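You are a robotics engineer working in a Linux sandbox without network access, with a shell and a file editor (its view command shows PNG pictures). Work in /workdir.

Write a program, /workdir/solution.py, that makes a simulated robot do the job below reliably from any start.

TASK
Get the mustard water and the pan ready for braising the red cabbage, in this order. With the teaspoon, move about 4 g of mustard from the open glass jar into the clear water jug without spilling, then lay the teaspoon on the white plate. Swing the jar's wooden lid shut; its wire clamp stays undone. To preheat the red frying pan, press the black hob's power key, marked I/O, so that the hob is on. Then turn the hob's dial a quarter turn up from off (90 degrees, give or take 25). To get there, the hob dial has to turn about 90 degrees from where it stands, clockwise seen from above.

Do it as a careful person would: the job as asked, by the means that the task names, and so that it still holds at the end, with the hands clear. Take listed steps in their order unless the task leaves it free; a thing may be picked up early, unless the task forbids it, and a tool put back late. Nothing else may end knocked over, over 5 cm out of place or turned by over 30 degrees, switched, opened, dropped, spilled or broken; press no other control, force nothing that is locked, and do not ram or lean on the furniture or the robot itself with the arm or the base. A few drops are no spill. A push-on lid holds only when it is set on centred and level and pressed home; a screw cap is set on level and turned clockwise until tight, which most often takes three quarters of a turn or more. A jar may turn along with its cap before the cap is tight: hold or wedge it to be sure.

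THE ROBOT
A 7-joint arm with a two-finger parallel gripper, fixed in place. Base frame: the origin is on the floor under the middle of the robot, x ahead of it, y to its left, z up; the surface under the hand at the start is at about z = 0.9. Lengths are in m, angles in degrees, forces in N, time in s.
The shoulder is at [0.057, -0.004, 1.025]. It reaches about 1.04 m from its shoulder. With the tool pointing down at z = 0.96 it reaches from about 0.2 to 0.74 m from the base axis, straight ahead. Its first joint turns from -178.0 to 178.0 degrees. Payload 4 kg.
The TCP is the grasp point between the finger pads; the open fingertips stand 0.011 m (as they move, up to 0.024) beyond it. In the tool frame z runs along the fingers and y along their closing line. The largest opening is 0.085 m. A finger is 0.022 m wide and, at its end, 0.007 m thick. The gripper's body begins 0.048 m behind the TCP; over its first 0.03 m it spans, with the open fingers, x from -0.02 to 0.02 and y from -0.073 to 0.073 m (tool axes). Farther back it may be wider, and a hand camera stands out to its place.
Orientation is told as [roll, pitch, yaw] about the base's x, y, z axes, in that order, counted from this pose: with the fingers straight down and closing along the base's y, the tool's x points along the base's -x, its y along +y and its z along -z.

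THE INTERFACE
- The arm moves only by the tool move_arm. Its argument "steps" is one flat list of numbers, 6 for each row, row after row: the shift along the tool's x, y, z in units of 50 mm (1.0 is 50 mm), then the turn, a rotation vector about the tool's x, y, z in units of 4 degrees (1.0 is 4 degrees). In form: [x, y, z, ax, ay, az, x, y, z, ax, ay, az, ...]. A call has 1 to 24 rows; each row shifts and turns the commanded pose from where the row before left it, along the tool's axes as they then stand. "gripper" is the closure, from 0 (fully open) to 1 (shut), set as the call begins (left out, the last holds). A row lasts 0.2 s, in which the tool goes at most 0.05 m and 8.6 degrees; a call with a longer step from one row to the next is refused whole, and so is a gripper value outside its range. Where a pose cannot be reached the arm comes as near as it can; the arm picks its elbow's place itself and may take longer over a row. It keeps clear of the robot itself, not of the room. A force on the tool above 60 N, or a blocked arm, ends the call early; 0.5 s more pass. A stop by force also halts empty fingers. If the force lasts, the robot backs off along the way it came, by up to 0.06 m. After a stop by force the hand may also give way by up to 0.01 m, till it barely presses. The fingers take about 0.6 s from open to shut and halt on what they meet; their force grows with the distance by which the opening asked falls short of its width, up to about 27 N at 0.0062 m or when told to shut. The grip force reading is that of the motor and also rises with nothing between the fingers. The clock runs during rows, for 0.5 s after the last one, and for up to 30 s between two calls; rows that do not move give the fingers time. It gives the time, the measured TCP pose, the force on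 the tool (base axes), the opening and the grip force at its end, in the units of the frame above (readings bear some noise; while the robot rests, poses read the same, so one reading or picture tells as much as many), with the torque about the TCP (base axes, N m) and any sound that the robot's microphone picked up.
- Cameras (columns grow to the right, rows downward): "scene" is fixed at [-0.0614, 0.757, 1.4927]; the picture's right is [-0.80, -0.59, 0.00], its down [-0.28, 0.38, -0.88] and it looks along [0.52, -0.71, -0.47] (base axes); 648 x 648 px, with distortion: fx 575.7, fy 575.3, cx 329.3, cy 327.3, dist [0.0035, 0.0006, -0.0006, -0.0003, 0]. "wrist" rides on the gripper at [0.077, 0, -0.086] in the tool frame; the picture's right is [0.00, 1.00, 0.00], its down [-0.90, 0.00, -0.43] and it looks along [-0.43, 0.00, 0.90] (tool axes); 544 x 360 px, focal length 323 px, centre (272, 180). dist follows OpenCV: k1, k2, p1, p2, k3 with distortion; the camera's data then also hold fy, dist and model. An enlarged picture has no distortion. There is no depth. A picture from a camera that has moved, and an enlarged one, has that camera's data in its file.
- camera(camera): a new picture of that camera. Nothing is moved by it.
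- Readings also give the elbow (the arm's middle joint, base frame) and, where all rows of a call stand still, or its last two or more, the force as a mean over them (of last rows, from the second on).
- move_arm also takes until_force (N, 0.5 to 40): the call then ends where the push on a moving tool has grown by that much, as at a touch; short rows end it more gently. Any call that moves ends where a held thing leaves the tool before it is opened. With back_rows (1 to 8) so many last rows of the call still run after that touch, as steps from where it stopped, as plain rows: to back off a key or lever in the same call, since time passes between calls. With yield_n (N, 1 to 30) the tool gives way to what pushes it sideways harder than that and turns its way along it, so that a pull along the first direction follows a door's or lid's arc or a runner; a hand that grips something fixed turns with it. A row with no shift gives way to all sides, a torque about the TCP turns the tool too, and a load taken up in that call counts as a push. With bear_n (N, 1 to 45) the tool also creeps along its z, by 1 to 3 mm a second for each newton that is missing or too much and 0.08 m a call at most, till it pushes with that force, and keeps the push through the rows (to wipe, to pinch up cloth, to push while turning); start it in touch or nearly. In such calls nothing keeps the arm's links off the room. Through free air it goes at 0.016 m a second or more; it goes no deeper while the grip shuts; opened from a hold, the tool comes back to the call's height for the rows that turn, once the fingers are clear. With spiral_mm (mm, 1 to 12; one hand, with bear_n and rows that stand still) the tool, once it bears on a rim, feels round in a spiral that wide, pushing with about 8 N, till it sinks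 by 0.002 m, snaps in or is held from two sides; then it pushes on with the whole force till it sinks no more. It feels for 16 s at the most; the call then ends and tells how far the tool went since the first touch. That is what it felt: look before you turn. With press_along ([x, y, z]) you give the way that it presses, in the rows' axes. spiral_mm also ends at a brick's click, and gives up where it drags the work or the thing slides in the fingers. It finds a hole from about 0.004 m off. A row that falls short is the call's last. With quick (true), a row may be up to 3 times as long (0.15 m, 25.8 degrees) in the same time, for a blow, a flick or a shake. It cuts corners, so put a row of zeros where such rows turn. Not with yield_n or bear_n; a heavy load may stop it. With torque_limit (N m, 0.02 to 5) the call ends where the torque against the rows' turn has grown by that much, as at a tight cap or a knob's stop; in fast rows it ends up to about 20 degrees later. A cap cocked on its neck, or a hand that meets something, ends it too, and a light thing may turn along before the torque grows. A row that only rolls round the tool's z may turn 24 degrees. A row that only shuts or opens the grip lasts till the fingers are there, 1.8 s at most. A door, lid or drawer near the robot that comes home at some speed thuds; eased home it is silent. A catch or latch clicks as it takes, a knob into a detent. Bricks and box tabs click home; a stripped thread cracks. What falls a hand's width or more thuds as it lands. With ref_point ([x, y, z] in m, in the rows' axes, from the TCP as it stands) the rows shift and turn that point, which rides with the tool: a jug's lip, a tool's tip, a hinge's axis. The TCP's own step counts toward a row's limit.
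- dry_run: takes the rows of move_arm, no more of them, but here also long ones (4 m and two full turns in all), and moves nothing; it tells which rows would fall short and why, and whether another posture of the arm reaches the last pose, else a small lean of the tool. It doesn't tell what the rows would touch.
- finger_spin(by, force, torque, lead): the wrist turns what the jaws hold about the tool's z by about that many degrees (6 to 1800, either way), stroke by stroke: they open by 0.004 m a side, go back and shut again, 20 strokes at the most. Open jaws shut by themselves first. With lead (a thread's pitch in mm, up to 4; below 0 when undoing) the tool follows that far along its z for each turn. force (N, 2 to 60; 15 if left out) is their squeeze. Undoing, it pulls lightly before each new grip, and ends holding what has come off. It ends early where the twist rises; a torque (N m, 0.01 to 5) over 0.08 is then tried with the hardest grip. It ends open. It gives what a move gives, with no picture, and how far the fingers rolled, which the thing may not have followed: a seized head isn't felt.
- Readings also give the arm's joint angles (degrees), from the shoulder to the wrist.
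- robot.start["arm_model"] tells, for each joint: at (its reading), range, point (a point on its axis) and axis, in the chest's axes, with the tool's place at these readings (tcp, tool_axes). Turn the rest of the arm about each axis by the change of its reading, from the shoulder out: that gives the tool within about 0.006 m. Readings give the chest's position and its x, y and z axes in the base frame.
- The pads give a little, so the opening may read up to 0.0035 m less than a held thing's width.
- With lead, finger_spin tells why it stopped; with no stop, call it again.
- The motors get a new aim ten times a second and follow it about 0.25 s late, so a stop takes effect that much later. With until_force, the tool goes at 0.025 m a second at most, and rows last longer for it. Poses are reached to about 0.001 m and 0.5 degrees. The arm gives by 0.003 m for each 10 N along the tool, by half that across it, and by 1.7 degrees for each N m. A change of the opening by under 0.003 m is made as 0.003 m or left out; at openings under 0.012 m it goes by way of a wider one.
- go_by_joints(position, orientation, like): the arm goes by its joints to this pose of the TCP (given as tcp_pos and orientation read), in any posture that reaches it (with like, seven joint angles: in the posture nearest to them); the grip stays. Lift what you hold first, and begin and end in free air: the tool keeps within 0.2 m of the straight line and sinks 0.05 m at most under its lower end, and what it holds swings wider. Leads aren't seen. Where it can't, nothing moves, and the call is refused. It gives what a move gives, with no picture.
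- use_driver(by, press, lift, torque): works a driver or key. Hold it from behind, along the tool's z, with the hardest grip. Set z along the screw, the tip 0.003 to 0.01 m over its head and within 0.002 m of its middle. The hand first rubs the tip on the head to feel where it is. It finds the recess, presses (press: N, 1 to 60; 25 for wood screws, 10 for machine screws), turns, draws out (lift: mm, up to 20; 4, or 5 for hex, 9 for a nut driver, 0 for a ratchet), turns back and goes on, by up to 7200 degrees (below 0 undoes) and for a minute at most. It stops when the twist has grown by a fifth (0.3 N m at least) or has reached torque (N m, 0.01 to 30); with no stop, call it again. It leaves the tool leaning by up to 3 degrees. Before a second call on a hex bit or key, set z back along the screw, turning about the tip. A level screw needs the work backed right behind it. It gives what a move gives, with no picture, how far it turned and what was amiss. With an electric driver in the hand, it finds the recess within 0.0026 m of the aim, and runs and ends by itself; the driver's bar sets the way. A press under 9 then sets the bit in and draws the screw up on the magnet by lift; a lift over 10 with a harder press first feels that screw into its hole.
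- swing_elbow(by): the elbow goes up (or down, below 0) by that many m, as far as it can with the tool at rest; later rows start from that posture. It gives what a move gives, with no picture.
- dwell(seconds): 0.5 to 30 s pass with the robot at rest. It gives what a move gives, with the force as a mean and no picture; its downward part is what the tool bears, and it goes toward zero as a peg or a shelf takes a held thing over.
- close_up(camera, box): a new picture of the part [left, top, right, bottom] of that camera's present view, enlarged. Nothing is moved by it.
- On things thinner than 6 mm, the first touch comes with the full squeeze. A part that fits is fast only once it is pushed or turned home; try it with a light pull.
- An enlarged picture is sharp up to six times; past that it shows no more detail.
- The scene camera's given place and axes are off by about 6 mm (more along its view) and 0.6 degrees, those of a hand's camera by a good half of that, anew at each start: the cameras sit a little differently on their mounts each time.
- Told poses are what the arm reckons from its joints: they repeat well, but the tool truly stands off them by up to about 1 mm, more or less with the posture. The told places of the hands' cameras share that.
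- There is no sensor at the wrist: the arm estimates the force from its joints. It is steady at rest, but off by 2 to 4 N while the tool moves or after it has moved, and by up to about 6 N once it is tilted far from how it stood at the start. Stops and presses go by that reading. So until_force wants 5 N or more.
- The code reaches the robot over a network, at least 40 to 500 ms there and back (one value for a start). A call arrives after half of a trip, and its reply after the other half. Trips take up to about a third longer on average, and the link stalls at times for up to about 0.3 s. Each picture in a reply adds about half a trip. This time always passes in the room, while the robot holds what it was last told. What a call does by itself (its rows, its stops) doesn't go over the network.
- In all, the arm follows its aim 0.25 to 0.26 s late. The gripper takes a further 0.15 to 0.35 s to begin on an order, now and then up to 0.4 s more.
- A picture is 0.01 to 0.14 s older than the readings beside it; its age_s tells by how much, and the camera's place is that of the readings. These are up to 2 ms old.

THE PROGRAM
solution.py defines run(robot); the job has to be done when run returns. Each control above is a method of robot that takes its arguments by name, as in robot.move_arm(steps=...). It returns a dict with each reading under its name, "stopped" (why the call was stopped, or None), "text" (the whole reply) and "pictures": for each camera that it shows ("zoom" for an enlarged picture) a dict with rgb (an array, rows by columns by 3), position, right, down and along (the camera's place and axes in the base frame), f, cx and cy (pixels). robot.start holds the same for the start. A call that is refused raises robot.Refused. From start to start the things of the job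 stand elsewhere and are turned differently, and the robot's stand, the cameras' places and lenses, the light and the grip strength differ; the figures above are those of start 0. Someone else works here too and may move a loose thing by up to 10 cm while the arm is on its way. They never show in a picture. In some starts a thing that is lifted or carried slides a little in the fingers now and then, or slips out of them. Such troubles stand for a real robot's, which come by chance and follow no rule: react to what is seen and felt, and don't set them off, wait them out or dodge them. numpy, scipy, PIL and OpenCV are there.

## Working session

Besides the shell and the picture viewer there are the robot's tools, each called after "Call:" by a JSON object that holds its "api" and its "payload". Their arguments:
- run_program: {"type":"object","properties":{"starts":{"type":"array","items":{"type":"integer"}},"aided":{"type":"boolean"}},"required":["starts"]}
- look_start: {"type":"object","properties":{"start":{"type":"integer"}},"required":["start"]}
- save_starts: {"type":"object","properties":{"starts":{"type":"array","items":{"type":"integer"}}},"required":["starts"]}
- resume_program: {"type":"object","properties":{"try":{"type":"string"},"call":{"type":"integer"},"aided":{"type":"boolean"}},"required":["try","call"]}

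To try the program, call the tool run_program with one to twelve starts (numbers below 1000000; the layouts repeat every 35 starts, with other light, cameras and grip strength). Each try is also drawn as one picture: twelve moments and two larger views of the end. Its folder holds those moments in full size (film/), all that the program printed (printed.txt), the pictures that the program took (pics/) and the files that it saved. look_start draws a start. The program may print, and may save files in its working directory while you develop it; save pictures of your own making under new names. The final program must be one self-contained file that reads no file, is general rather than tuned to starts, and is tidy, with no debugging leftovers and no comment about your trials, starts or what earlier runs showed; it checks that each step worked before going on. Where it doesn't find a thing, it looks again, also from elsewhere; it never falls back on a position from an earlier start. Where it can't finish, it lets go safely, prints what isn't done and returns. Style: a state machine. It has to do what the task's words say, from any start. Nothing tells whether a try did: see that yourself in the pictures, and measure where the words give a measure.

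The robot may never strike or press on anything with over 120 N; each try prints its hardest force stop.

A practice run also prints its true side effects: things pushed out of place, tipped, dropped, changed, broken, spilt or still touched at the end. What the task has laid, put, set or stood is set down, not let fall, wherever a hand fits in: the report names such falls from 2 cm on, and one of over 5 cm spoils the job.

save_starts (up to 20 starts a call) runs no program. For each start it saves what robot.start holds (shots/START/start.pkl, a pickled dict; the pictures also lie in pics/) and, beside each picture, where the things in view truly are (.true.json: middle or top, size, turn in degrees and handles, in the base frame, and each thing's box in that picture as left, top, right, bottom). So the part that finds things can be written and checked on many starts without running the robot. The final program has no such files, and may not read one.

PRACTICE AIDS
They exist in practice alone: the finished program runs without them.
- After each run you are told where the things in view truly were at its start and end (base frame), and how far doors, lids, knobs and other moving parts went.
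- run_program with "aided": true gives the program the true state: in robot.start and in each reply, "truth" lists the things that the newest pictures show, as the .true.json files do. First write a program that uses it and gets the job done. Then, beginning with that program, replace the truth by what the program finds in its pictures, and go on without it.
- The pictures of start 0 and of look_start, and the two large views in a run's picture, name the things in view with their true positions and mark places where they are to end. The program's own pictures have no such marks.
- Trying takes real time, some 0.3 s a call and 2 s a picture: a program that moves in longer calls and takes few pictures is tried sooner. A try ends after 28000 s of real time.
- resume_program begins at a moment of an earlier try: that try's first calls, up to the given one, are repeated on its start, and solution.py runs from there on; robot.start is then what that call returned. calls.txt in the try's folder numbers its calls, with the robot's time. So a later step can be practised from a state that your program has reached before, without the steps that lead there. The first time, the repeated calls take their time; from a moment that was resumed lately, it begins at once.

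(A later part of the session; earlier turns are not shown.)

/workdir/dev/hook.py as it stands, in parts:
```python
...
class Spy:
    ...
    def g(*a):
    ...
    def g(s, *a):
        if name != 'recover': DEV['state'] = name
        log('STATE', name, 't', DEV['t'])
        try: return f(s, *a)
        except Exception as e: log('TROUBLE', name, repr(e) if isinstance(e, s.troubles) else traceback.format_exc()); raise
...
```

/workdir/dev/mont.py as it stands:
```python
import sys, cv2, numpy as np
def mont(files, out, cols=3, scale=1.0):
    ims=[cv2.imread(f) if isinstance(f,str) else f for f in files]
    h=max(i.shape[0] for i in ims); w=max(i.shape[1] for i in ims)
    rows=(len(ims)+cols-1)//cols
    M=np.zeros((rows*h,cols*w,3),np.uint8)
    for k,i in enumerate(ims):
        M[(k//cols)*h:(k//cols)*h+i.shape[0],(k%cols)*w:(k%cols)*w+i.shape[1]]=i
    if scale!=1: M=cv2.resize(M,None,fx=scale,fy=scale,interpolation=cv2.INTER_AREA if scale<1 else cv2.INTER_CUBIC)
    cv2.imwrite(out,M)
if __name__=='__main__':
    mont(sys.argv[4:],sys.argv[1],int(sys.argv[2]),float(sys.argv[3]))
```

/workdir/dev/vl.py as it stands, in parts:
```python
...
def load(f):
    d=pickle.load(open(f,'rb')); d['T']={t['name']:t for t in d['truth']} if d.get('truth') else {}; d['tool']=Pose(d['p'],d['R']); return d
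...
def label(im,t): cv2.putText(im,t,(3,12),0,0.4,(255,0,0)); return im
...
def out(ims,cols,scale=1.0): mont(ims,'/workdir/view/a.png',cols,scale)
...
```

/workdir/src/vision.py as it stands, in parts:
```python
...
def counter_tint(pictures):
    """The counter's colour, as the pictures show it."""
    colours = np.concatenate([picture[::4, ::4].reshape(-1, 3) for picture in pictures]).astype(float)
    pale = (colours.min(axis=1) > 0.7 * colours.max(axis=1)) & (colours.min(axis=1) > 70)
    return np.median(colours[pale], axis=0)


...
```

```bash
cd /workdir/dev && cat > t61.py <<'EOF'
from vl import *
rows=[]
for d in glob.glob('/workdir/shots/*'):
    s=pickle.load(open(d+'/start.pkl','rb')); n=int(os.path.basename(d)); o=[n]
    im=s['pictures']['wrist']['rgb']; t=counter_tint([im]); g=im.astype(np.float32).mean(2)
    noise=np.median(np.abs(g-cv2.medianBlur(g,3))[g<240].ravel()+0) ; fingers=np.median(g[330:,20:80])
    rows.append((t.mean(),n,t,(im.min(2)>=252).mean(),(im.max(2)>=254).mean(),np.std((g-cv2.blur(g,(3,3)))[335:,30:70]),fingers,im))
rows.sort(key=lambda r:r[0])
for r in rows[:7]+rows[-16:]: print(r[1],r[2],'white %.2f clip %.2f noise %.1f fingers %.0f'%r[3:7])
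print(np.percentile([r[0] for r in rows],[0,5,10,25,50,75,90,95,100]))
print('casts',sorted((round(r[2][0]/r[2][2],2),r[1]) for r in rows)[:4],sorted((round(r[2][0]/r[2][2],2),r[1]) for r in rows)[-4:])
print('noise',sorted((round(float(r[5]/r[0]*200),1),r[1]) for r in rows)[-6:])
out([label(np.ascontiguousarray(r[7][:,:,::-1]),str(r[1])) for r in rows[:6]+rows[-10:]],4,0.6)
EOF
python t61.py
```

```text
387 [153. 140. 131.] white 0.00 clip 0.00 noise 9.9 fingers 12
436 [156. 145. 136.] white 0.00 clip 0.00 noise 0.5 fingers 10
464 [162. 150. 137.] white 0.01 clip 0.01 noise 1.1 fingers 25
467 [159. 150. 143.] white 0.00 clip 0.00 noise 3.7 fingers 15
455 [161. 153. 145.] white 0.00 clip 0.00 noise 1.1 fingers 17
351 [163. 151. 146.] white 0.00 clip 0.00 noise 12.5 fingers 12
433 [161. 153. 146.] white 0.00 clip 0.00 noise 3.2 fingers 10
16 [224. 208. 190.] white 0.02 clip 0.14 noise 2.3 fingers 26
364 [228. 210. 190.] white 0.01 clip 0.02 noise 2.0 fingers 33
353 [216. 207. 206.] white 0.05 clip 0.08 noise 1.4 fingers 38
403 [214. 211. 205.] white 0.02 clip 0.02 noise 3.5 fingers 32
6 [229. 212. 191.] white 0.09 clip 0.16 noise 1.8 fingers 21
9 [225. 211. 197.] white 0.00 clip 0.01 noise 2.1 fingers 31
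427 [223. 214. 204.] white 0.02 clip 0.02 noise 3.0 fingers 38
398 [239. 217. 198.] white 0.03 clip 0.07 noise 0.8 fingers 30
13 [234. 224. 209.] white 0.00 clip 0.07 noise 1.0 fingers 28
5 [238. 224. 211.] white 0.04 clip 0.14 noise 1.3 fingers 36
424 [232. 223. 221.] white 0.00 clip 0.02 noise 1.8 fingers 25
367 [234. 225. 219.] white 0.01 clip 0.07 noise 2.3 fingers 37
357 [240. 224. 215.] white 0.12 clip 0.17 noise 1.2 fingers 24
18 [254. 231. 211.] white 0.00 clip 0.34 noise 5.2 fingers 31
11 [255. 244. 226.] white 0.01 clip 0.49 noise 1.0 fingers 42
116 [255. 254. 234.] white 0.17 clip 0.54 noise 4.2 fingers 26
[141.33 153.32 160.48 176.25 190.17 202.08 211.27 225.37 247.67]
casts [(np.float64(1.02), 438), (np.float64(1.03), 3), (np.float64(1.03), 363), (np.float64(1.03), 388)] [(np.float64(1.22), 404), (np.float64(1.23), 0), (np.float64(1.23), 439), (np.float64(1.24), 465)]
noise [(11.7, 8), (11.7, 470), (13.2, 468), (14.1, 387), (15.6, 3), (16.3, 351)]
```

View /workdir/view/a.png

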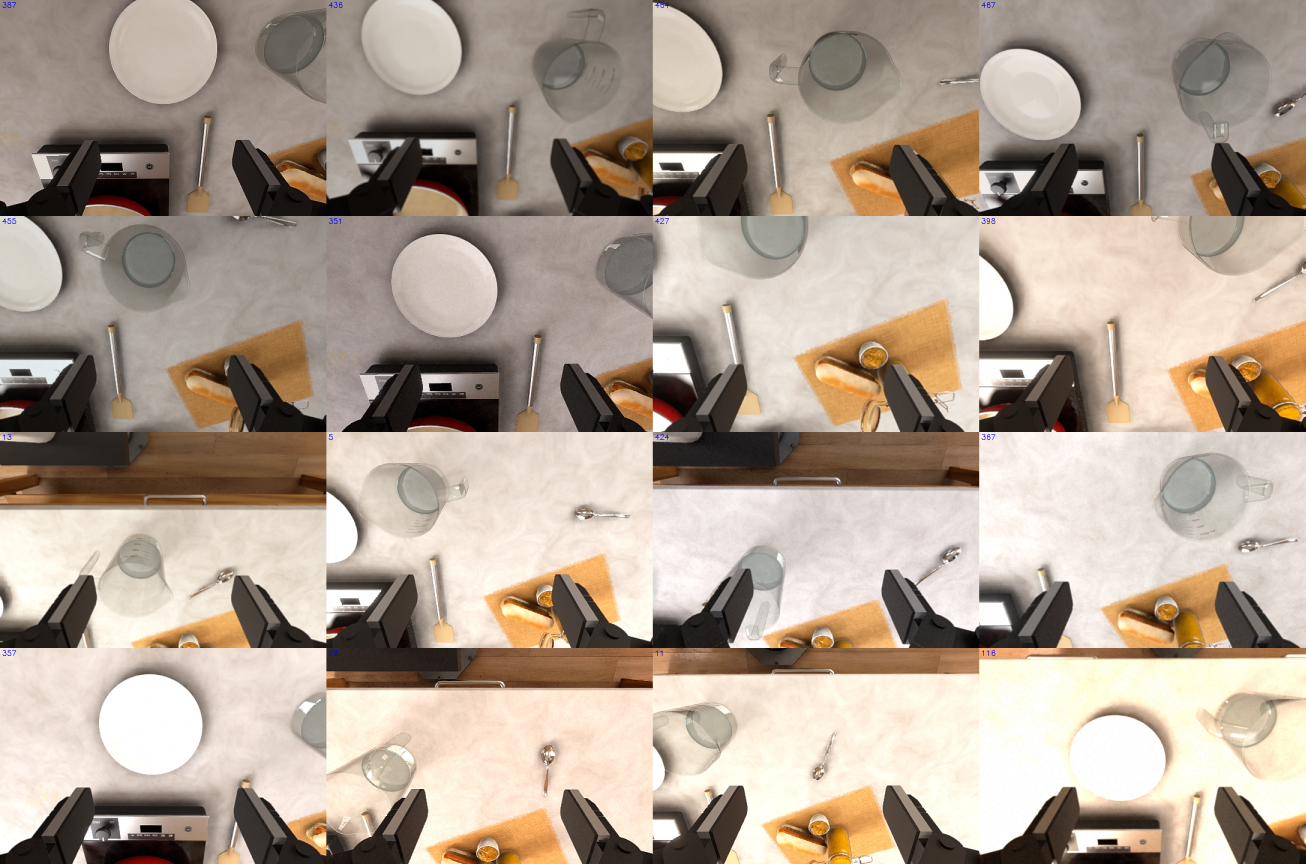

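```bash
cd /workdir && wc -l src/*.py && cat src/base.py
```

```text
  332 src/base.py
  650 src/job.py
  487 src/vision.py
 1469 total
"""Mustard into the water jug, teaspoon onto the plate, jar lid shut, hob on, dial a quarter turn up.

A state machine (class Job) drives the arm. Every thing is found with the wrist camera and is looked at again right
before it is touched. Lengths are in metres and angles in degrees, in the base frame, unless a comment says otherwise.
"""
from collections import Counter, namedtuple

import cv2
import numpy as np
from scipy import ndimage
from scipy.spatial.transform import Rotation

MM = 0.001
COUNTER = 0.9


class Trouble(Exception):
    """A step did not go as it should."""


# ---------------------------------------------------------------------------------------------------------- geometry

def vec(*values):
    return np.array(values, float)


UP = vec(0, 0, 1)
ORIGIN = vec(0, 0, 0)


def turn(axis, angle):
    return Rotation.from_euler(axis, angle, degrees=True).as_matrix()


def heading(angle):
    return vec(np.cos(np.radians(angle)), np.sin(np.radians(angle)), 0)


def angle_of(direction):
    return np.degrees(np.arctan2(direction[1], direction[0]))


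def wrap(angle):
    return (angle + 180) % 360 - 180


def angle_between(R0, R1):
    return np.degrees(Rotation.from_matrix(R0.T @ R1).magnitude())


def at_height(point, z):
    return vec(point[0], point[1], z)


def apart(a, b):
    """Distance between two points, seen from above."""
    return np.hypot(a[0] - b[0], a[1] - b[1])


class Pose(namedtuple('Pose', 'p R')):
    """A place and the axes (as columns) of a frame."""

    def __matmul__(self, other):
        return Pose(self.p + self.R @ other.p, self.R @ other.R)

    def inverse(self):
        return Pose(-self.R.T @ self.p, self.R.T)

    def apply(self, points):
        return points @ self.R.T + self.p

    def shifted(self, by):
        return Pose(self.p + by, self.R)

    @property
    def yaw(self):
        """Where the frame's x axis points, seen from above."""
        return angle_of(self.R[:, 0])


def lying(point, yaw, pitch=0):
    """An upright frame whose x axis points to yaw and dips by pitch."""
    return Pose(np.asarray(point, float), turn('z', yaw) @ turn('y', pitch))


def hand(part, point, yaw, lean):
    """The tool pose that has part (tool frame) at point, the fingers leaning toward yaw and the camera above them."""
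    R = turn('z', yaw) @ turn('y', -lean) @ turn('x', 180)
    return Pose(point - R @ part, R)


# ----------------------------------------------------------------------------------------------------------- the arm

SHOULDER = vec(0.06, 0, 1.025)
UPPER_ARM, FOREARM, WRIST_TO_TCP = 0.421, 0.314, 0.31
STRETCH = 0.72                                   # the farthest that the wrist is sent from the shoulder
WRIST_BEND = 110                                 # and the most that it is bent
MAST = (vec(-0.05, 0.17, 1.6), 0.05)             # top and radius of the mast on the robot's stand
JOINT_ROOM = vec(25, 15, 25, 12, 25, 12, 25)     # so far from its ends a joint is at ease
TOOL_DOWN = np.diag([-1.0, 1.0, -1.0])
FINGERTIP = vec(0, 0, 0.024)                     # tool frame, fingers nearly shut
LOWER_CORNER = vec(-0.011, 0, 0.024)
LENS = vec(0.077, 0, -0.086)
LENS_TILT = 25.5
TRAVEL_HEIGHT = 1.11                             # here the fingertips pass over all that stands within reach

# Balls (tool frame; radius) that cover the fingers, the gripper, the camera and the last link.
TOOL_BALLS = [((0, 0, 0.01), 0.03), ((0, 0, -0.05), 0.06), ((0, 0, -0.1), 0.06), ((0.077, 0, -0.086), 0.045),
              ((0, 0, -0.15), 0.048), ((0, 0, -0.2), 0.048), ((0, 0, -0.25), 0.048), ((0, 0, -0.31), 0.055)]


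def bearing(point):
    return angle_of(point - SHOULDER)


def posture(tool):
    """Joint angles that give a tool pose with the elbow up."""
    span = tool.p - WRIST_TO_TCP * tool.R[:, 2] - SHOULDER
    bend = np.arccos(np.clip((span @ span - UPPER_ARM ** 2 - FOREARM ** 2) / (2 * UPPER_ARM * FOREARM), -1, 1))
    droop = np.arctan2(FOREARM * np.sin(bend), UPPER_ARM + FOREARM * np.cos(bend))
    bend, lift = np.degrees(bend), np.degrees(np.arctan2(np.hypot(*span[:2]), span[2]) - droop)
    forearm = lying(ORIGIN, angle_of(span), lift + bend).R
    a, b, c = Rotation.from_matrix(forearm.T @ tool.R @ turn('z', 180)).as_euler('ZYZ', degrees=True)
    return vec(angle_of(span), lift, 0, bend, -a, b, -c)


def leaned_out(tool, angle):
    """The pose with the fingers pointing more away from the robot."""
    side = turn('z', bearing(tool.p))
    return Pose(tool.p, side @ turn('y', -angle) @ side.T @ tool.R)


def overhead(tool, z):
    """The pose raised to at least z; leaned out and drawn in as far as the wrist and the arm's reach ask for."""
    tool = Pose(at_height(tool.p, max(z, tool.p[2])), tool.R)
    leaned = [leaned_out(tool, angle) for angle in range(0, 45, 4)]
    tool = min(leaned, key=lambda pose: max(posture(pose)[5], WRIST_BEND))
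    span = tool.p - WRIST_TO_TCP * tool.R[:, 2] - SHOULDER
    excess = np.hypot(*span[:2]) - np.sqrt(max(STRETCH ** 2 - span[2] ** 2, 0))
    return tool.shifted(-max(excess, 0) * heading(angle_of(span)))


class Chain:
    """The arm's joints and links, to foresee where a move will take them."""

    def __init__(self, start):
        model = start['arm_model']
        chest = Pose(np.array(start['chest position']), np.array(start['chest axes']).T)
        self.zero = np.array(model['at'])
        self.low, self.high = np.array(model['range']).T
        self.points = chest.apply(np.array(model['point']))
        self.axes = np.array(model['axis']) @ chest.R.T
        self.tool = chest @ Pose(np.array(model['tcp']), np.array(model['tool_axes']).T)

    def place(self, joints):
        """The tool's pose, and a point and the direction of each joint's axis."""
        turns = Rotation.from_rotvec(self.axes * (joints - self.zero)[:, None], degrees=True).as_matrix()
        link, points, axes = Pose(ORIGIN, np.eye(3)), [], []
        for point, axis, R in zip(self.points, self.axes, turns):
            points.append(link.apply(point))
            axes.append(link.R @ axis)
            link = link @ Pose(point - R @ point, R)
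        return link @ self.tool, np.array(points), np.array(axes)

    def track(self, joints, poses):
        """The joint angles at each pose, when the joints always move as little as they can."""
        postures = []
        for pose in poses:
            for _ in range(2):
                tool, points, axes = self.place(joints)
                miss = np.r_[pose.p - tool.p, Rotation.from_matrix(pose.R @ tool.R.T).as_rotvec()]
                J = np.r_[np.cross(axes, tool.p - points).T, axes.T]
                joints = joints + np.degrees(J.T @ np.linalg.solve(J @ J.T + 1e-5 * np.eye(6), miss))
            postures.append(joints)
        return postures

    def ease(self, joints, obstacles=()):
        """Room to the joints' ends and to obstacles (top, radius): 1 is ample, below 0 there is none."""
        tool, points, _ = self.place(joints)
        margins = [(np.minimum(joints - self.low, self.high - joints) / JOINT_ROOM).min() - 0.3, (joints[3] - 18) / 20]
        links = np.vstack([np.linspace(points[1], points[3], 6), np.linspace(points[3], points[5], 6)])
        centres = np.vstack([tool.apply(np.array([ball for ball, _ in TOOL_BALLS])), links])
        radii = np.r_[[radius for _, radius in TOOL_BALLS], np.full(len(links), 0.05)]
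        margins.append((links[:, 2].min() - COUNTER - 0.09) / 0.03)
        for top, radius in [MAST, *obstacles]:
            aside = np.maximum(np.linalg.norm(centres[:, :2] - top[:2], axis=1) - radius, 0)
            margins.append((np.hypot(aside, np.maximum(centres[:, 2] - top[2], 0)) - radii).min() / 0.03)
        return min(1.0, *margins)


def divide(length, step):
    return int(np.ceil(abs(length) / step))


def straight(start, end, step, spin, pivot=ORIGIN):
    """Poses, one to a row, that take the point pivot (tool frame) along a straight line."""
    a, b = start.apply(pivot), end.apply(pivot)
    twist = Rotation.from_matrix(start.R.T @ end.R).as_rotvec()
    rows = max(1, divide(np.linalg.norm(b - a) + np.linalg.norm(twist) * np.linalg.norm(pivot), step),
               divide(np.degrees(np.linalg.norm(twist)), spin))
    shares = np.arange(1, rows + 1) / rows
    axes = [start.R @ Rotation.from_rotvec(twist * share).as_matrix() for share in shares]
    return [Pose(a + (b - a) * share - R @ pivot, R) for share, R in zip(shares, axes)]


def around(start, end, step, spin, pivot, roll):
    """Poses that swing the point pivot around the first joint; roll is the last joint's angle at the start."""
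    def polar(pose, near):
        point = pose.apply(pivot)
        yaw = angle_of(pose.R[:, 1]) + 90
        offset = near + wrap(yaw - bearing(point) - near)
        return vec(apart(point, SHOULDER), bearing(point), point[2], offset), turn('z', -yaw) @ pose.R

    (a, lean_a), (b, lean_b) = polar(start, roll), polar(end, 0)
    twist = Rotation.from_matrix(lean_a.T @ lean_b).as_rotvec()

    def pose_at(share):
        radius, swing, z, offset = a + (b - a) * share
        R = turn('z', swing + offset) @ lean_a @ Rotation.from_rotvec(twist * share).as_matrix()
        return Pose(at_height(SHOULDER + radius * heading(swing), z) - R @ pivot, R)

    probes = [pose_at(share) for share in np.linspace(0, 1, 11)]
    rows = max(max(divide(10 * np.linalg.norm(u.p - v.p), step), divide(10 * angle_between(u.R, v.R), spin), 1)
               for u, v in zip(probes, probes[1:]))
    return [pose_at(row / rows) for row in range(1, rows + 1)]


class Arm:
    """The robot's moves, told as poses in the base frame."""

    ROWS = 24

    def __init__(self, robot):
        self.robot = robot
        self.chain = Chain(robot.start)
        self.hold = None                         # the pose in the tool frame of the teaspoon, while it is held
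        self.note(robot.start)

    @property
    def pivot(self):
        return ORIGIN if self.hold is None else self.hold.p

    def note(self, reply):
        R = Rotation.from_euler('xyz', reply['orientation'], degrees=True).as_matrix() @ TOOL_DOWN
        self.pose = Pose(np.array(reply['tcp_pos'], float), R)
        self.width, self.joints = reply['width'], np.array(reply['joint angles'])
        self.stopped, self.text = reply['stopped'], reply['text']

    def steps(self, poses):
        moves = [a.inverse() @ b for a, b in zip([self.pose, *poses], poses)]
        rows = [np.r_[move.p / 0.05, Rotation.from_matrix(move.R).as_rotvec(degrees=True) / 4] for move in moves]
        return np.concatenate(rows).tolist()

    def is_at(self, pose, within, degrees):
        return np.linalg.norm(self.pose.p - pose.p) < within and angle_between(self.pose.R, pose.R) < degrees

    def follow(self, poses, **options):
        """Run through the poses, 0.2 s each."""
        for first in range(0, len(poses), self.ROWS):
            part = poses[first:first + self.ROWS]
            self.note(self.robot.move_arm(steps=self.steps(part), **options))
            if self.stopped or not self.is_at(part[-1], 8 * MM, 1.8):
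                raise Trouble('the arm did not get there: %s' % (self.stopped or 'it fell short'))

    def move(self, pose, step=0.035, spin=6.5, **options):
        self.follow(straight(self.pose, pose, step, spin, self.pivot) + [pose], **options)

    def lift(self, by, step=0.015):
        self.move(self.pose.shifted(by * UP), step)

    def settle(self, pose):
        """Take out what is left of the error after a move."""
        if not self.is_at(pose, 0.5 * MM, 0.4):
            self.move(pose)

    def ease(self, pose, obstacles=()):
        return self.chain.ease(posture(pose), obstacles)

    def ease_along(self, poses, joints, obstacles=()):
        return min(self.chain.ease(then, obstacles) for then in self.chain.track(joints, poses))

    def way_to(self, pose, step=0.04, spin=6.5):
        return around(self.pose, pose, step, spin, self.pivot, self.joints[6])

    def rise(self, z=TRAVEL_HEIGHT, **options):
        if self.pose.p[2] < z - 5 * MM:
            self.move(overhead(self.pose, z), **options)

    def go_by_joints(self, pose):
        """Tell whether the joints have a way to the pose, and take it."""
        orientation = Rotation.from_matrix(pose.R @ TOOL_DOWN).as_euler('xyz', degrees=True)
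        try:
            self.note(self.robot.go_by_joints(position=pose.p.tolist(), orientation=orientation.tolist(),
                                              like=posture(pose).tolist()))
        except self.robot.Refused:
            return False
        if self.stopped:
            raise Trouble('the arm did not get there: %s' % self.stopped)
        return True

    def travel(self, pose):
        """Go over the things and down to pose; by the joints where the direct way would leave the arm ill placed."""
        height = TRAVEL_HEIGHT + max(0, *(-(R @ self.pivot)[2] for R in (self.pose.R, pose.R)))
        self.rise(height)
        above = overhead(pose, height)
        poses = self.way_to(above) + straight(above, pose, 0.03, 6)
        postures = self.chain.track(self.joints, poses)
        if min(map(self.chain.ease, postures)) > -0.1 and np.abs(postures[-1] - posture(pose)).max() < 40:
            self.follow(poses + [pose])
            return
        height = TRAVEL_HEIGHT + 0.05 + np.linalg.norm(self.pivot)
        self.rise(height)
        above = overhead(pose, height)
        if not self.go_by_joints(above):
            side = bearing(self.pose.p)
            self.go_by_joints(hand(ORIGIN, at_height(SHOULDER + 0.42 * heading(side), height + 0.05), side, 10))
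            if not self.go_by_joints(above):
                self.follow(self.way_to(above))
        self.move(pose, step=0.03)

    def touch(self, way, force=6):
        """Go slowly along way until the tool meets something; tell whether it did."""
        poses = straight(self.pose, self.pose.shifted(way), max(2.5 * MM, np.linalg.norm(way) / 23), 1)
        self.note(self.robot.move_arm(steps=self.steps(poses), until_force=force))
        return bool(self.stopped)

    def grip(self, closure, rows=5):
        self.note(self.robot.move_arm(steps=[0.0] * 6 * rows, gripper=closure))

    def wait(self, seconds):
        self.note(self.robot.dwell(seconds=seconds))
```

```bash
cd /workdir && cat src/vision.py
```

```text
# ---------------------------------------------------------------------------------------------------------- pictures

SIGHT = turn('y', -LENS_TILT) @ UP
MOUNT = Pose(LENS, turn('y', -LENS_TILT) @ turn('z', 90))       # the wrist camera's nominal pose in the tool frame
FOCAL, PICTURE = 323.4, vec(544, 360)

# Edges of the right finger when it is open (tool frame, mm), each with its darker side on its left.
FINGER_EDGES = [((11, 43.95, -23), (11, 43.95, 8)), ((11, 49.1, 0), (11, 49.1, -24)),
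                ((11, 48.1, -26.4), (11, 45, -26.4)), ((-11, 42.6, 7), (-11, 42.6, -13)),
                ((8, 42.6, 11), (-7, 42.6, 11))]


def search(score, spread, rounds=12, tries=240):
    """The offsets that score best, by rounds of random tries that close in on the best among them."""
    rng = np.random.default_rng(0)
    mean, root = np.zeros(len(spread)), np.diag(spread)
    for _ in range(rounds):
        trials = mean + rng.standard_normal((tries, len(spread))) @ root
        best = trials[np.argsort(score(trials))[-tries // 10:]] - mean
        root = np.linalg.cholesky(best.T @ best / len(best) + 1e-10 * np.eye(len(spread))).T
        mean = mean + best.mean(axis=0)
    return mean


def offset_pose(offset):
    """A shift (mm) and a rotation vector (degrees) as a pose."""
    return Pose(offset[:3] * MM, Rotation.from_rotvec(offset[3:], degrees=True).as_matrix())


def displaced(points, offsets):
    """The points once for each of the offsets."""
    turns = Rotation.from_rotvec(offsets[:, 3:], degrees=True).as_matrix()
    moved = points.reshape(-1, 3) @ turns.transpose(0, 2, 1) + offsets[:, None, :3] * MM
    return moved.reshape(-1, *points.shape)


def refine(score, pose, spread, leash=0.0):
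    """The pose near the given one that scores best; score takes a function that places points once for each try."""
    spread = np.array(spread, float)
    axes = np.eye(6)[spread > 0]

    def rate(trials):
        offsets = trials * (axes @ spread) @ axes
        return score(lambda points: pose.apply(displaced(points, offsets))) - leash * (trials ** 2).sum(axis=1)

    best = search(rate, np.ones(len(axes)), rounds=4 + 2 * len(axes))
    return pose @ offset_pose(best * (axes @ spread) @ axes)


def blurred(image, sigma):
    return cv2.GaussianBlur(image, (0, 0), sigma)


def doubled(x, y):
    """A direction with its angle doubled, so that opposite ones count the same."""
    return np.stack([x * x - y * y, 2 * x * y], axis=-1)


def edge_field(rgb):
    """The doubled direction across the edge at each pixel, up to 1 long at clear edges."""
    down, across = np.gradient(blurred(rgb, 1), axis=(0, 1))
    power = (down ** 2 + across ** 2).mean(axis=-1)[..., None] + 1e-9
    return doubled(across, down).mean(axis=2) / power * np.tanh(np.sqrt(power) / 0.04) ** 2


def circle(radius, z=0.0, count=72):
    """Points counterclockwise around the z axis."""
    angles = np.linspace(0, 2 * np.pi, count, endpoint=False)
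    return np.c_[radius * np.cos(angles), radius * np.sin(angles), np.full(count, z)]


class View:
    """A picture, the pose of the camera that took it, and which of its pixels are hidden."""

    def __init__(self, rgb, eye, focal, centre):
        self.rgb, self.eye, self.focal, self.centre = rgb.astype(np.float32), eye, focal, centre - 0.5
        self.hidden = np.zeros(rgb.shape[:2], np.uint8)

    def pixels(self, points):
        seen = (points - self.eye.p) @ self.eye.R
        return seen[..., :2] / np.maximum(seen[..., 2:], 1e-3) * self.focal + self.centre

    def hide(self, points):
        hull = cv2.convexHull(np.clip(self.pixels(points), -3000, 3000).astype(np.int32))
        cv2.fillConvexPoly(self.hidden, hull, 1)

    def masked(self, image):
        image = image.astype(np.float32)
        image[self.hidden > 0] = np.nan
        return image

    @staticmethod
    def read(image, pixels):
        """The image's values at the pixels; not a number outside of it."""
        grid = pixels.reshape(len(pixels), -1, 2).astype(np.float32)
        values = cv2.remap(image, grid, None, cv2.INTER_LINEAR, borderValue=(np.nan,) * 4)
        return values.reshape(pixels.shape[:-1] + image.shape[2:])

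    def trace(self, lines):
        """The pixels of lines of points, and at each the direction to the line's right."""
        pixels = self.pixels(lines)
        along = np.gradient(pixels, axis=-2)
        return pixels, along[..., ::-1] * vec(-1, 1) / (np.linalg.norm(along, axis=-1, keepdims=True) + 1e-9)

    def step(self, image, lines, gap):
        """By how much the image's values grow across lines of points, from their left to their right."""
        pixels, right = self.trace(lines)
        return np.nan_to_num(self.read(image, pixels + gap * right) - self.read(image, pixels - gap * right))


def total(values):
    """One mean for each try."""
    return np.nan_to_num(values).reshape(len(values), -1).mean(axis=1)


def calibrate(pictures):
    """The camera's true pose in the tool frame, from the open fingers in pictures of differing backgrounds."""
    lightest = np.sort([picture.mean(axis=2) for picture in pictures], axis=0)[-2]
    view = View(lightest, MOUNT, FOCAL, PICTURE / 2)
    right = np.array([np.linspace(a, b, 24) for a, b in FINGER_EDGES]) * MM
    edges = np.concatenate([right, right[:, ::-1] * vec(1, -1, 1)])
    tool = Pose(ORIGIN, np.eye(3))
    for blur, spread in (5, (4, 4, 6, 0, 0, 0)), (2, (1, 1, 2, 0, 0, 0)), (1, (0.3,) * 6):
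        image = blurred(view.rgb, blur)
        tool = refine(lambda place: total(view.step(image, place(edges), blur)), tool, spread)
    return tool.inverse() @ MOUNT


def box(x, y, z):
    return np.array([(a, b, c) for a in x for b in y for c in z])


def wrist_view(picture, tool, width, mount, tint):
    """The view that a picture gives, in the counter's own colour and without the fingers."""
    view = View(picture['rgb'] / tint, tool @ mount, picture['f'], vec(picture['cx'], picture['cy']))
    y, z = width / 2 / MM, 25 - 13 * (width / 0.085) ** 2
    finger = box((-12, 12), (y - 1, y + 14), (z - 45, z))
    link = np.vstack([box((-15, 15), (y, y + 22), (z - 38, z - 60)), box((-20, 20), (y, 72), (-45, -55))])
    for part in finger, link:
        for side in 1, -1:
            view.hide(tool.apply(part * vec(1, side, 1) * MM))
    return view


def counter_tint(pictures):
    """The counter's colour, as the pictures show it."""
    colours = np.concatenate([picture[::4, ::4].reshape(-1, 3) for picture in pictures]).astype(float)
    pale = (colours.min(axis=1) > 0.7 * colours.max(axis=1)) & (colours.min(axis=1) > 70)
    return np.median(colours[pale], axis=0)


Area = namedtuple('Area', 'centre half ruled_out', defaults=[()])


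class Plan:
    """What some views show of a level plane, cell by cell; rows run along x and columns along y."""

    def __init__(self, views, area, z, cell, margin=0.0):
        half = np.broadcast_to(area.half, 2)
        x, y = [np.arange(-size, size + cell, cell) for size in half + margin]
        self.points = np.stack(np.broadcast_arrays(area.centre[0] + x[:, None], area.centre[1] + y, z), axis=-1)
        self.searched = np.outer(np.abs(x) <= half[0], np.abs(y) <= half[1])
        for point in area.ruled_out:
            self.searched &= np.linalg.norm(self.points[..., :2] - point[:2], axis=-1) > 0.06
        self.views, self.z, self.cell = views, z, cell
        self.rgb = self.layers(lambda rgb: rgb)
        self.grey = self.rgb.mean(axis=-1)

    def layers(self, feature):
        """A feature of each view's picture in each cell; not a number where the view does not show the cell."""
        images = [blurred(feature(view.rgb), 0.35 * self.cell * view.focal / abs(view.eye.p[2] - self.z))
                  for view in self.views]
        return np.array([view.read(view.masked(image), view.pixels(self.points))
                         for view, image in zip(self.views, images)])

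    @staticmethod
    def merge(layers):
        """The mean over the views; 0 where none of them shows a cell."""
        return np.nansum(layers, axis=0) / np.maximum(np.isfinite(layers).sum(axis=0), 1)

    @staticmethod
    def weigh(image, weights):
        return cv2.filter2D(image.astype(np.float32), -1, weights.astype(np.float32), borderType=cv2.BORDER_CONSTANT)

    def mean_over(self, image, region):
        return self.weigh(image, region / region.sum())

    def stencil(self, size, yaw=0):
        """Coordinates (mm) of the cells around a thing that is turned by yaw."""
        steps = np.arange(-divide(size * MM, self.cell), divide(size * MM, self.cell) + 1) * self.cell / MM
        cos, sin, _ = heading(yaw)
        return steps[:, None] * cos + steps * sin, steps * cos - steps[:, None] * sin

    def matcher(self, layers, faint):
        """A function that tells for each cell how well lines that are darker on their left fit there, -1 to 1."""
        slopes = np.gradient(layers, axis=(1, 2))
        fields = [self.merge(slope / (np.hypot(*slopes) + faint)) for slope in slopes] + [np.isfinite(layers).any(0)]

        def match(lines):
            along = np.gradient(lines, axis=-2).reshape(-1, 3)
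            along /= np.linalg.norm(along, axis=1, keepdims=True)
            cells = np.round(lines.reshape(-1, 3)[:, :2] / self.cell).astype(int)
            reach = np.abs(cells).max()
            weights = np.zeros((3, 2 * reach + 1, 2 * reach + 1))
            for layer, values in zip(weights, (along[:, 1], -along[:, 0], 1)):
                np.add.at(layer, tuple(cells.T + reach), values / len(cells))
            x, y, shown = map(self.weigh, fields, weights)
            return (x + y) / np.maximum(shown, 0.6)

        return match

    def peak(self, scores, yaw=0):
        cell = np.unravel_index(np.argmax(np.where(self.searched, scores, -np.inf)), scores.shape)
        return float(scores[cell]), lying(self.points[cell], yaw)

    def best_turned(self, scores_at, yaws):
        return max((self.peak(scores_at(yaw), yaw) for yaw in yaws), key=lambda found: found[0])


def saturation(rgb):
    return 1 - rgb[..., 2] / (rgb[..., :2].max(axis=-1) + 0.02)


def paleness(rgb):
    """1 for the greys of the counter, the plate and the jug; 0 for what is dark or coloured."""
    return np.clip((0.4 - saturation(rgb)) / 0.1, 0, 1) * np.clip((rgb.mean(axis=-1) - 0.3) / 0.1, 0, 1)


def outline_strength(view, lines):
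    """How clearly each of some lines of points shows as an edge."""
    pixels, right = view.trace(lines)
    field = np.nan_to_num(view.read(view.masked(blurred(edge_field(view.rgb), 0.8)), pixels))
    return total((field * doubled(right[..., 0], right[..., 1])).sum(axis=-1))


def fit_outline(view, lines, pose, spread, blurs, leash=0.0):
    """Fit an outline to the edges in a view, from coarse to fine (blurs in mm); returns how well it fits, and where."""
    scale = view.focal / np.linalg.norm(pose.p - view.eye.p) * MM
    edges = edge_field(view.rgb)
    for blur in blurs:
        gap = max(blur * scale, 0.7)
        field = view.masked(blurred(edges, gap))

        def score(place):
            pixels, right = view.trace(place(lines))
            on, off = (np.nan_to_num(view.read(field, pixels + shift * right)) for shift in (0, 2 * gap + 2))
            return total(((on - off / 2) * doubled(right[..., 0], right[..., 1])).sum(axis=-1))

        pose = refine(score, pose, np.array(spread) * blur / blurs[0], leash)
    return score(lambda points: pose.apply(points[None]))[0], pose


def fit_steps(view, image, lines, pose, spread, blurs, faint):
    """Fit lines that are darker on their left, from coarse to fine; returns how well they fit, and where."""
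    scale = view.focal / np.linalg.norm(pose.p - view.eye.p) * MM
    for blur in blurs:
        gap = max(blur * scale, 1)
        soft = view.masked(blurred(image, 0.7 * gap))

        def score(place):
            return total(np.tanh(view.step(soft, place(lines), gap) / faint))

        pose = refine(score, pose, np.array(spread) * blur / blurs[0])
    seen = np.isfinite(view.read(soft, view.pixels(pose.apply(lines)))).mean()
    return score(lambda points: pose.apply(points[None]))[0] / max(seen, 0.5), pose


# --------------------------------------------------------------------------------------------------------- the teaspoon

# Each spot_ function searches an area in some views, and each fit_ function refines a pose in one view. They all
# return how well the thing fits, and its pose.

BOWL_HEIGHT = 9.6 * MM
SPOON_MIDDLE = vec(-0.0475, 0, 0)
HEAP_OF_A_GRAM = 205                             # square mm that a gram of mustard covers in the bowl

# The teaspoon's edge (mm), from the handle's end to the bowl's tip. Its frame has its origin in the middle of the
# bowl's rim and its x axis toward the tip.
SPOON_SHAPE = np.array([
    (-116, 2.6, -6.5), (-114.5, 4, -6.6), (-102.5, 4.4, -7.4), (-87.5, 3.7, -6), (-72.5, 3.1, -3.6),
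    (-57.5, 2.4, -0.6), (-47.5, 2.2, 1.4), (-32.5, 2, 4.2), (-26.2, 2.4, 2.4), (-23.2, 3.8, 0.8), (-20.8, 7.1, 0.5),
    (-16.4, 10.8, 0.4), (-10.4, 13.4, 0.4), (-2.4, 14.35, 0.4), (3.6, 13.8, 0.4), (9.6, 12.15, 0.4),
    (15.6, 9.35, 0.5), (20, 6.3, 0.8), (22.6, 2.3, 0.9)])
# The same when it lies overturned, on its neck and its tip; the foot of the dome mirrors the counter and does not show.
OVERTURNED_SHAPE = np.array([
    (-116, 2.6, 7.2), (-114.5, 4, 7.2), (-102.5, 4.4, 7.3), (-87.5, 3.7, 4.9), (-72.5, 3.1, 1.6), (-57.5, 2.4, -2.3),
    (-47.5, 2.2, -4.9), (-32.5, 2, -8.6), (-26.2, 2.4, -7.2), (-22, 3.4, -5.2), (-18.3, 6.2, -3.1), (-14.4, 9.5, -3.3),
    (-9.2, 11.8, -3.7), (-2.1, 12.6, -4.2), (3.2, 12.1, -4.5), (8.4, 10.7, -4.9), (13.7, 8.2, -5.4), (17.6, 5.5, -5.9),
    (19.9, 2, -6.2)])


def spoon_outline(shape, count=70):
    """The spoon's two edges, with the spoon on their left."""
    run = np.r_[0, np.cumsum(np.linalg.norm(np.diff(shape, axis=0), axis=1))]
    edge = np.array([np.interp(np.linspace(0, run[-1], count), run, column) for column in shape.T]).T * MM
    return np.array([edge * vec(1, -1, 1), edge[::-1]])


def spot_spoon(views, area):
    """The teaspoon is an island of edges: a full bowl, a handle, and little around them."""
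    plan = Plan(views, area, COUNTER + BOWL_HEIGHT, 2.5 * MM, 0.14)
    busy = plan.merge(plan.layers(lambda rgb: np.linalg.norm(edge_field(rgb), axis=-1)))
    clutter = np.where(np.isfinite(plan.grey).any(axis=0), busy, 0.2) + plan.merge(1 - paleness(plan.rgb)) / 8
    steel = busy * (1 - plan.merge(np.clip((saturation(plan.rgb) - 0.5) / 0.2, 0, 1)))

    def scores_at(yaw):
        x, y = plan.stencil(150, yaw)
        bowl, handle = np.hypot(x / 22, y / 14), np.hypot(x - np.clip(x, -113, -25), y)
        outside = (bowl > 1.4) & (handle > 11)
        near = outside & ((bowl < 2.1) | (handle < 22))
        ends = [near & (np.abs(y) < 8) & (side * x > 0) for side in (1, -1)]
        around = sum(share * region / region.sum() for share, region in zip((1, 0.3, 0.3), (near, *ends)))
        left, right = (plan.mean_over(busy, (bowl < 1) & (side * y > 3)) for side in (1, -1))
        return np.cbrt(left * right * plan.mean_over(steel, handle < 5)) - plan.weigh(clutter, around)

    return plan.best_turned(scores_at, range(0, 360, 6))


def fit_rest(view, spoon):
    """Like fit_spoon, and how the teaspoon rests: level, rolled to one side of its bowl, or overturned."""
    level, keel = spoon_outline(SPOON_SHAPE), -0.0085 * UP
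    rests = [('level', level), ('overturned', spoon_outline(OVERTURNED_SHAPE)),
             *(('rolled', (level - keel) @ turn('x', roll) + keel) for roll in (18, -18))]
    fits = [(*fit_outline(view, lines, spoon, (3, 3, 0, 0, 0, 2.5), (2, 0.8, 0.3)), rest) for rest, lines in rests]
    return max(fits, key=lambda fit: fit[0])


def fit_spoon(view, spoon):
    return fit_rest(view, spoon)[:2]


def fit_held_spoon(view, tool, hold):
    """The teaspoon's pose in the tool frame; between the pads it may have slid and tipped."""
    pads = vec(hold.inverse().apply(FINGERTIP)[0] - 0.012, 0, -0.003)
    lines = spoon_outline(SPOON_SHAPE[5:], 45) - pads
    guesses = [tool @ hold @ lying(pads + vec(slide * MM, 0, 0), 0) for slide in (0, -5, -10, 5)]
    fits = [fit_outline(view, lines, guess, (2.5, 0.7, 1, 1.5, 2.5, 0.7), (0.7, 0.2), 0.003) for guess in guesses]
    score, pose = max(fits, key=lambda fit: fit[0])
    return score, tool.inverse() @ pose @ lying(-pads, 0)


def hide_spoon(view, spoon):
    for part in SPOON_SHAPE[:10], SPOON_SHAPE[9:]:
        corners = [part * vec(1, side, 1) + vec(ahead, side * 1.5, dz)
                   for side in (1, -1) for ahead in (-1.5, 1.5) for dz in (1, -3)]
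        view.hide(spoon.apply(np.vstack(corners) * MM))


def mustard_in_bowl(view, spoon):
    """Grams of mustard in the teaspoon, from the size of the light heap; the steel around a heap mirrors it darkly."""
    cell = 0.25
    x, y = np.meshgrid(np.arange(-20, 19.5, cell), np.arange(-15, 15, cell), indexing='ij')
    rgb = np.nan_to_num(view.read(view.rgb, view.pixels(spoon.apply(np.stack([x, y, 0 * x + 0.5], axis=-1) * MM))))
    inset = np.interp(x, SPOON_SHAPE[:, 0], SPOON_SHAPE[:, 1]) - np.abs(y)
    if np.percentile(saturation(rgb)[inset > 1.5], 25) < 0.55:
        return 0.0
    green = blurred(rgb[..., 1], 1)
    core, fringe = (np.abs(x - 8) < 5) & (np.abs(y) < 4), (x < -5) & (inset > 1) & (inset < 2.5)
    light = green > (np.median(green[core]) + np.median(green[fringe])) / 2
    patches, _ = ndimage.label(ndimage.binary_opening(light & (inset > 1), iterations=6))
    return (np.bincount(patches[patches > 0], minlength=1).max() * cell ** 2 / HEAP_OF_A_GRAM) ** 1.5


# --------------------------------------------------------------------------------------- the jar, the jug and the plate

JAR_RIM, JUG_RIM, PLATE_TOP = COUNTER + 0.113, COUNTER + 0.145, COUNTER + 0.02
HINGE = vec(0.0412, 0, -0.012)                   # in the jar's frame: origin in its mouth, x axis toward the hinge
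LID_OPEN = 125


def spot_jar(views, area):
    plan = Plan(views, area, JAR_RIM - 0.008, 2 * MM, 0.04)
    colour = saturation(plan.rgb)
    yellow = plan.mean_over(plan.merge(np.clip((colour - 0.7) / 0.15, 0, 1)), np.hypot(*plan.stencil(35)) < 24)
    score, mustard = plan.peak(yellow * plan.matcher(-colour, 0.02)(circle(0.028)))
    return score, lying(at_height(mustard.p, JAR_RIM), 0)


def fit_jar(view, jar):
    """The grey wire ring around the jar's neck stands out from the yellow inside and the cloth outside."""
    colour = saturation(view.rgb)
    _, jar = fit_steps(view, -colour, circle(0.028, -0.008)[None], jar, (3, 3, 0, 0, 0, 0), (2,), 0.4)
    scale = view.focal / np.linalg.norm(jar.p - view.eye.p) * MM
    colour = view.masked(blurred(colour, 0.6 * scale))
    rings = np.array([circle(radius * MM, -0.013) for radius in (28.5, 31, 33.5)])

    def score(place):
        inside, ring, outside = view.read(colour, view.pixels(place(rings))).transpose(1, 0, 2)
        return total(np.tanh((np.minimum(inside, outside) - ring) / 0.2))

    jar = refine(score, jar, (1, 1, 0, 0, 0, 0))
    return score(lambda points: jar.apply(points[None]))[0], jar


def lid_pose(angle):
    """The lid's frame, on the lid's axis and level with the hinge, in the jar's frame."""
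    return lying(HINGE, 0, angle) @ lying(-HINGE * vec(1, 0, 0), 0)


def find_open_lid(view, jar):
    """The jar turned so that the rings of its open lid fit best, and how well they do."""
    rings = lid_pose(LID_OPEN).apply(np.array([circle(0.024, 0.006), circle(0.026, 0.010), circle(0.021, 0.012)]))
    jars = [lying(jar.p, yaw) for yaw in np.arange(0, 360, 0.5)]
    scores = outline_strength(view, np.array([turned.apply(rings) for turned in jars]))
    return scores.max(), jars[np.argmax(scores)]


def mustard_shows(view, jar):
    """The share of the jar's mouth in which mustard is seen."""
    mouth = jar.p + np.array([circle(radius * MM, -0.008, 24) for radius in (6, 12, 18, 22)])
    return np.mean(view.read(saturation(view.rgb), view.pixels(mouth)) > 0.75)


def fit_shut_lid(view, jar):
    return fit_outline(view, circle(0.032, 0.016)[None], jar, (3, 3, 0, 0, 0, 0), (1.5, 0.5))


def spot_jug(views, area):
    """The jug shows as a grey ring at the level of its water and as a faint one at its rim."""
    water, rim = (Plan(views, area, z, 2 * MM, 0.07) for z in (COUNTER + 0.038, JUG_RIM - 3 * MM))
    coloured = water.mean_over(water.merge(1 - paleness(water.rgb)), np.hypot(*water.stencil(50)) < 50)
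    at_water, at_rim = water.matcher(water.grey, 0.01), rim.matcher(rim.grey, 0.01)
    rings = at_water(circle(0.0505)) - at_water(circle(0.045)) + at_rim(circle(0.0603))
    score, jug = water.peak(rings / 3 - coloured / 2)
    return score, lying(at_height(jug.p, JUG_RIM), 0)


def fit_jug(view, jug):
    """Within the rim, the glass darkens the counter a little."""
    return fit_steps(view, view.rgb.mean(axis=2), circle(0.0603, -0.003)[None], jug, (4, 4, 0, 0, 0, 0), (2, 0.8), 0.03)


def spot_plate(views, area):
    plan = Plan(views, area, PLATE_TOP, 3 * MM, 0.11)
    return plan.peak(-plan.matcher(plan.grey, 0.02)(circle(0.099)))


def bare_counter(views, area):
    """Points of the counter, and how far each is from the counter's edge and from dark or coloured things."""
    plan = Plan(views, area, COUNTER, 5 * MM, 0.05)
    bare = blurred(plan.merge(paleness(plan.rgb)), 2.5) > 0.6
    room = ndimage.distance_transform_edt(np.pad(bare, 1))[1:-1, 1:-1] * plan.cell
    return plan.points[::5, ::5].reshape(-1, 3), room[::5, ::5].ravel()


# -------------------------------------------------------------------------------------------------------------- the hob

def rectangle(x0, x1, y0, y1):
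    """The four sides of a rectangle that is given in mm."""
    corners = np.array([(x0, y0, 0), (x1, y0, 0), (x1, y1, 0), (x0, y1, 0), (x0, y0, 0)]) * MM
    return np.array([np.linspace(a, b, 14)[1:-1] for a, b in zip(corners, corners[1:])])


# The hob's panel has its origin half way from the power key to the dial, and its x axis toward the dial.
PANEL = COUNTER + 0.052
KEY, DIAL, DIAL_TOP = vec(-0.095, 0, 0.001), vec(0.095, 0, 0), 0.023
DISPLAY = (-34, 13.75, -11, 11)
PANEL_EDGES = np.concatenate([rectangle(*DISPLAY), rectangle(-64.75, 44.25, 15, 34),
                              rectangle(62.25, 127.25, -32.5, 32.5)])


def spot_panel(views, area):
    plan = Plan(views, area, PANEL, 3 * MM, 0.14)
    match = plan.matcher(plan.grey, 0.03)
    return plan.best_turned(lambda yaw: match(lying(ORIGIN, yaw).apply(PANEL_EDGES)), range(0, 360, 3))


def fit_panel(view, panel):
    return fit_steps(view, np.log(view.rgb.mean(axis=2) + 0.1), PANEL_EDGES, panel, (4, 4, 0, 0, 0, 2), (3, 0.8), 1.0)


def display_lit(view, panel):
    x0, x1, y0, y1 = DISPLAY
    cells = np.stack(np.broadcast_arrays(np.arange(x0, x1)[:, None], np.arange(y0, y1), 0), axis=-1) * MM
    rgb = view.read(view.masked(view.rgb), view.pixels(panel.apply(cells)))
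    return np.mean(rgb[..., 0] > 1.3 * rgb[..., 1] + 0.15) > 0.02


def dial_angle(view, panel):
    """How far the dial's white pointer stands clockwise from off; None where it does not show."""
    angles = np.arange(-90, 270, 2)
    rays = np.array([[DIAL + DIAL_TOP * UP + r * MM * heading(90 - angle) for r in range(7, 15)] for angle in angles])
    light = view.read(view.masked(view.rgb.mean(axis=2)), view.pixels(panel.apply(rays)))
    light = ndimage.uniform_filter1d(np.nan_to_num(light).mean(axis=1), 7, mode='wrap')
    return angles[np.argmax(light)] if light.max() > 1.8 * np.median(light) > 0 else None
```

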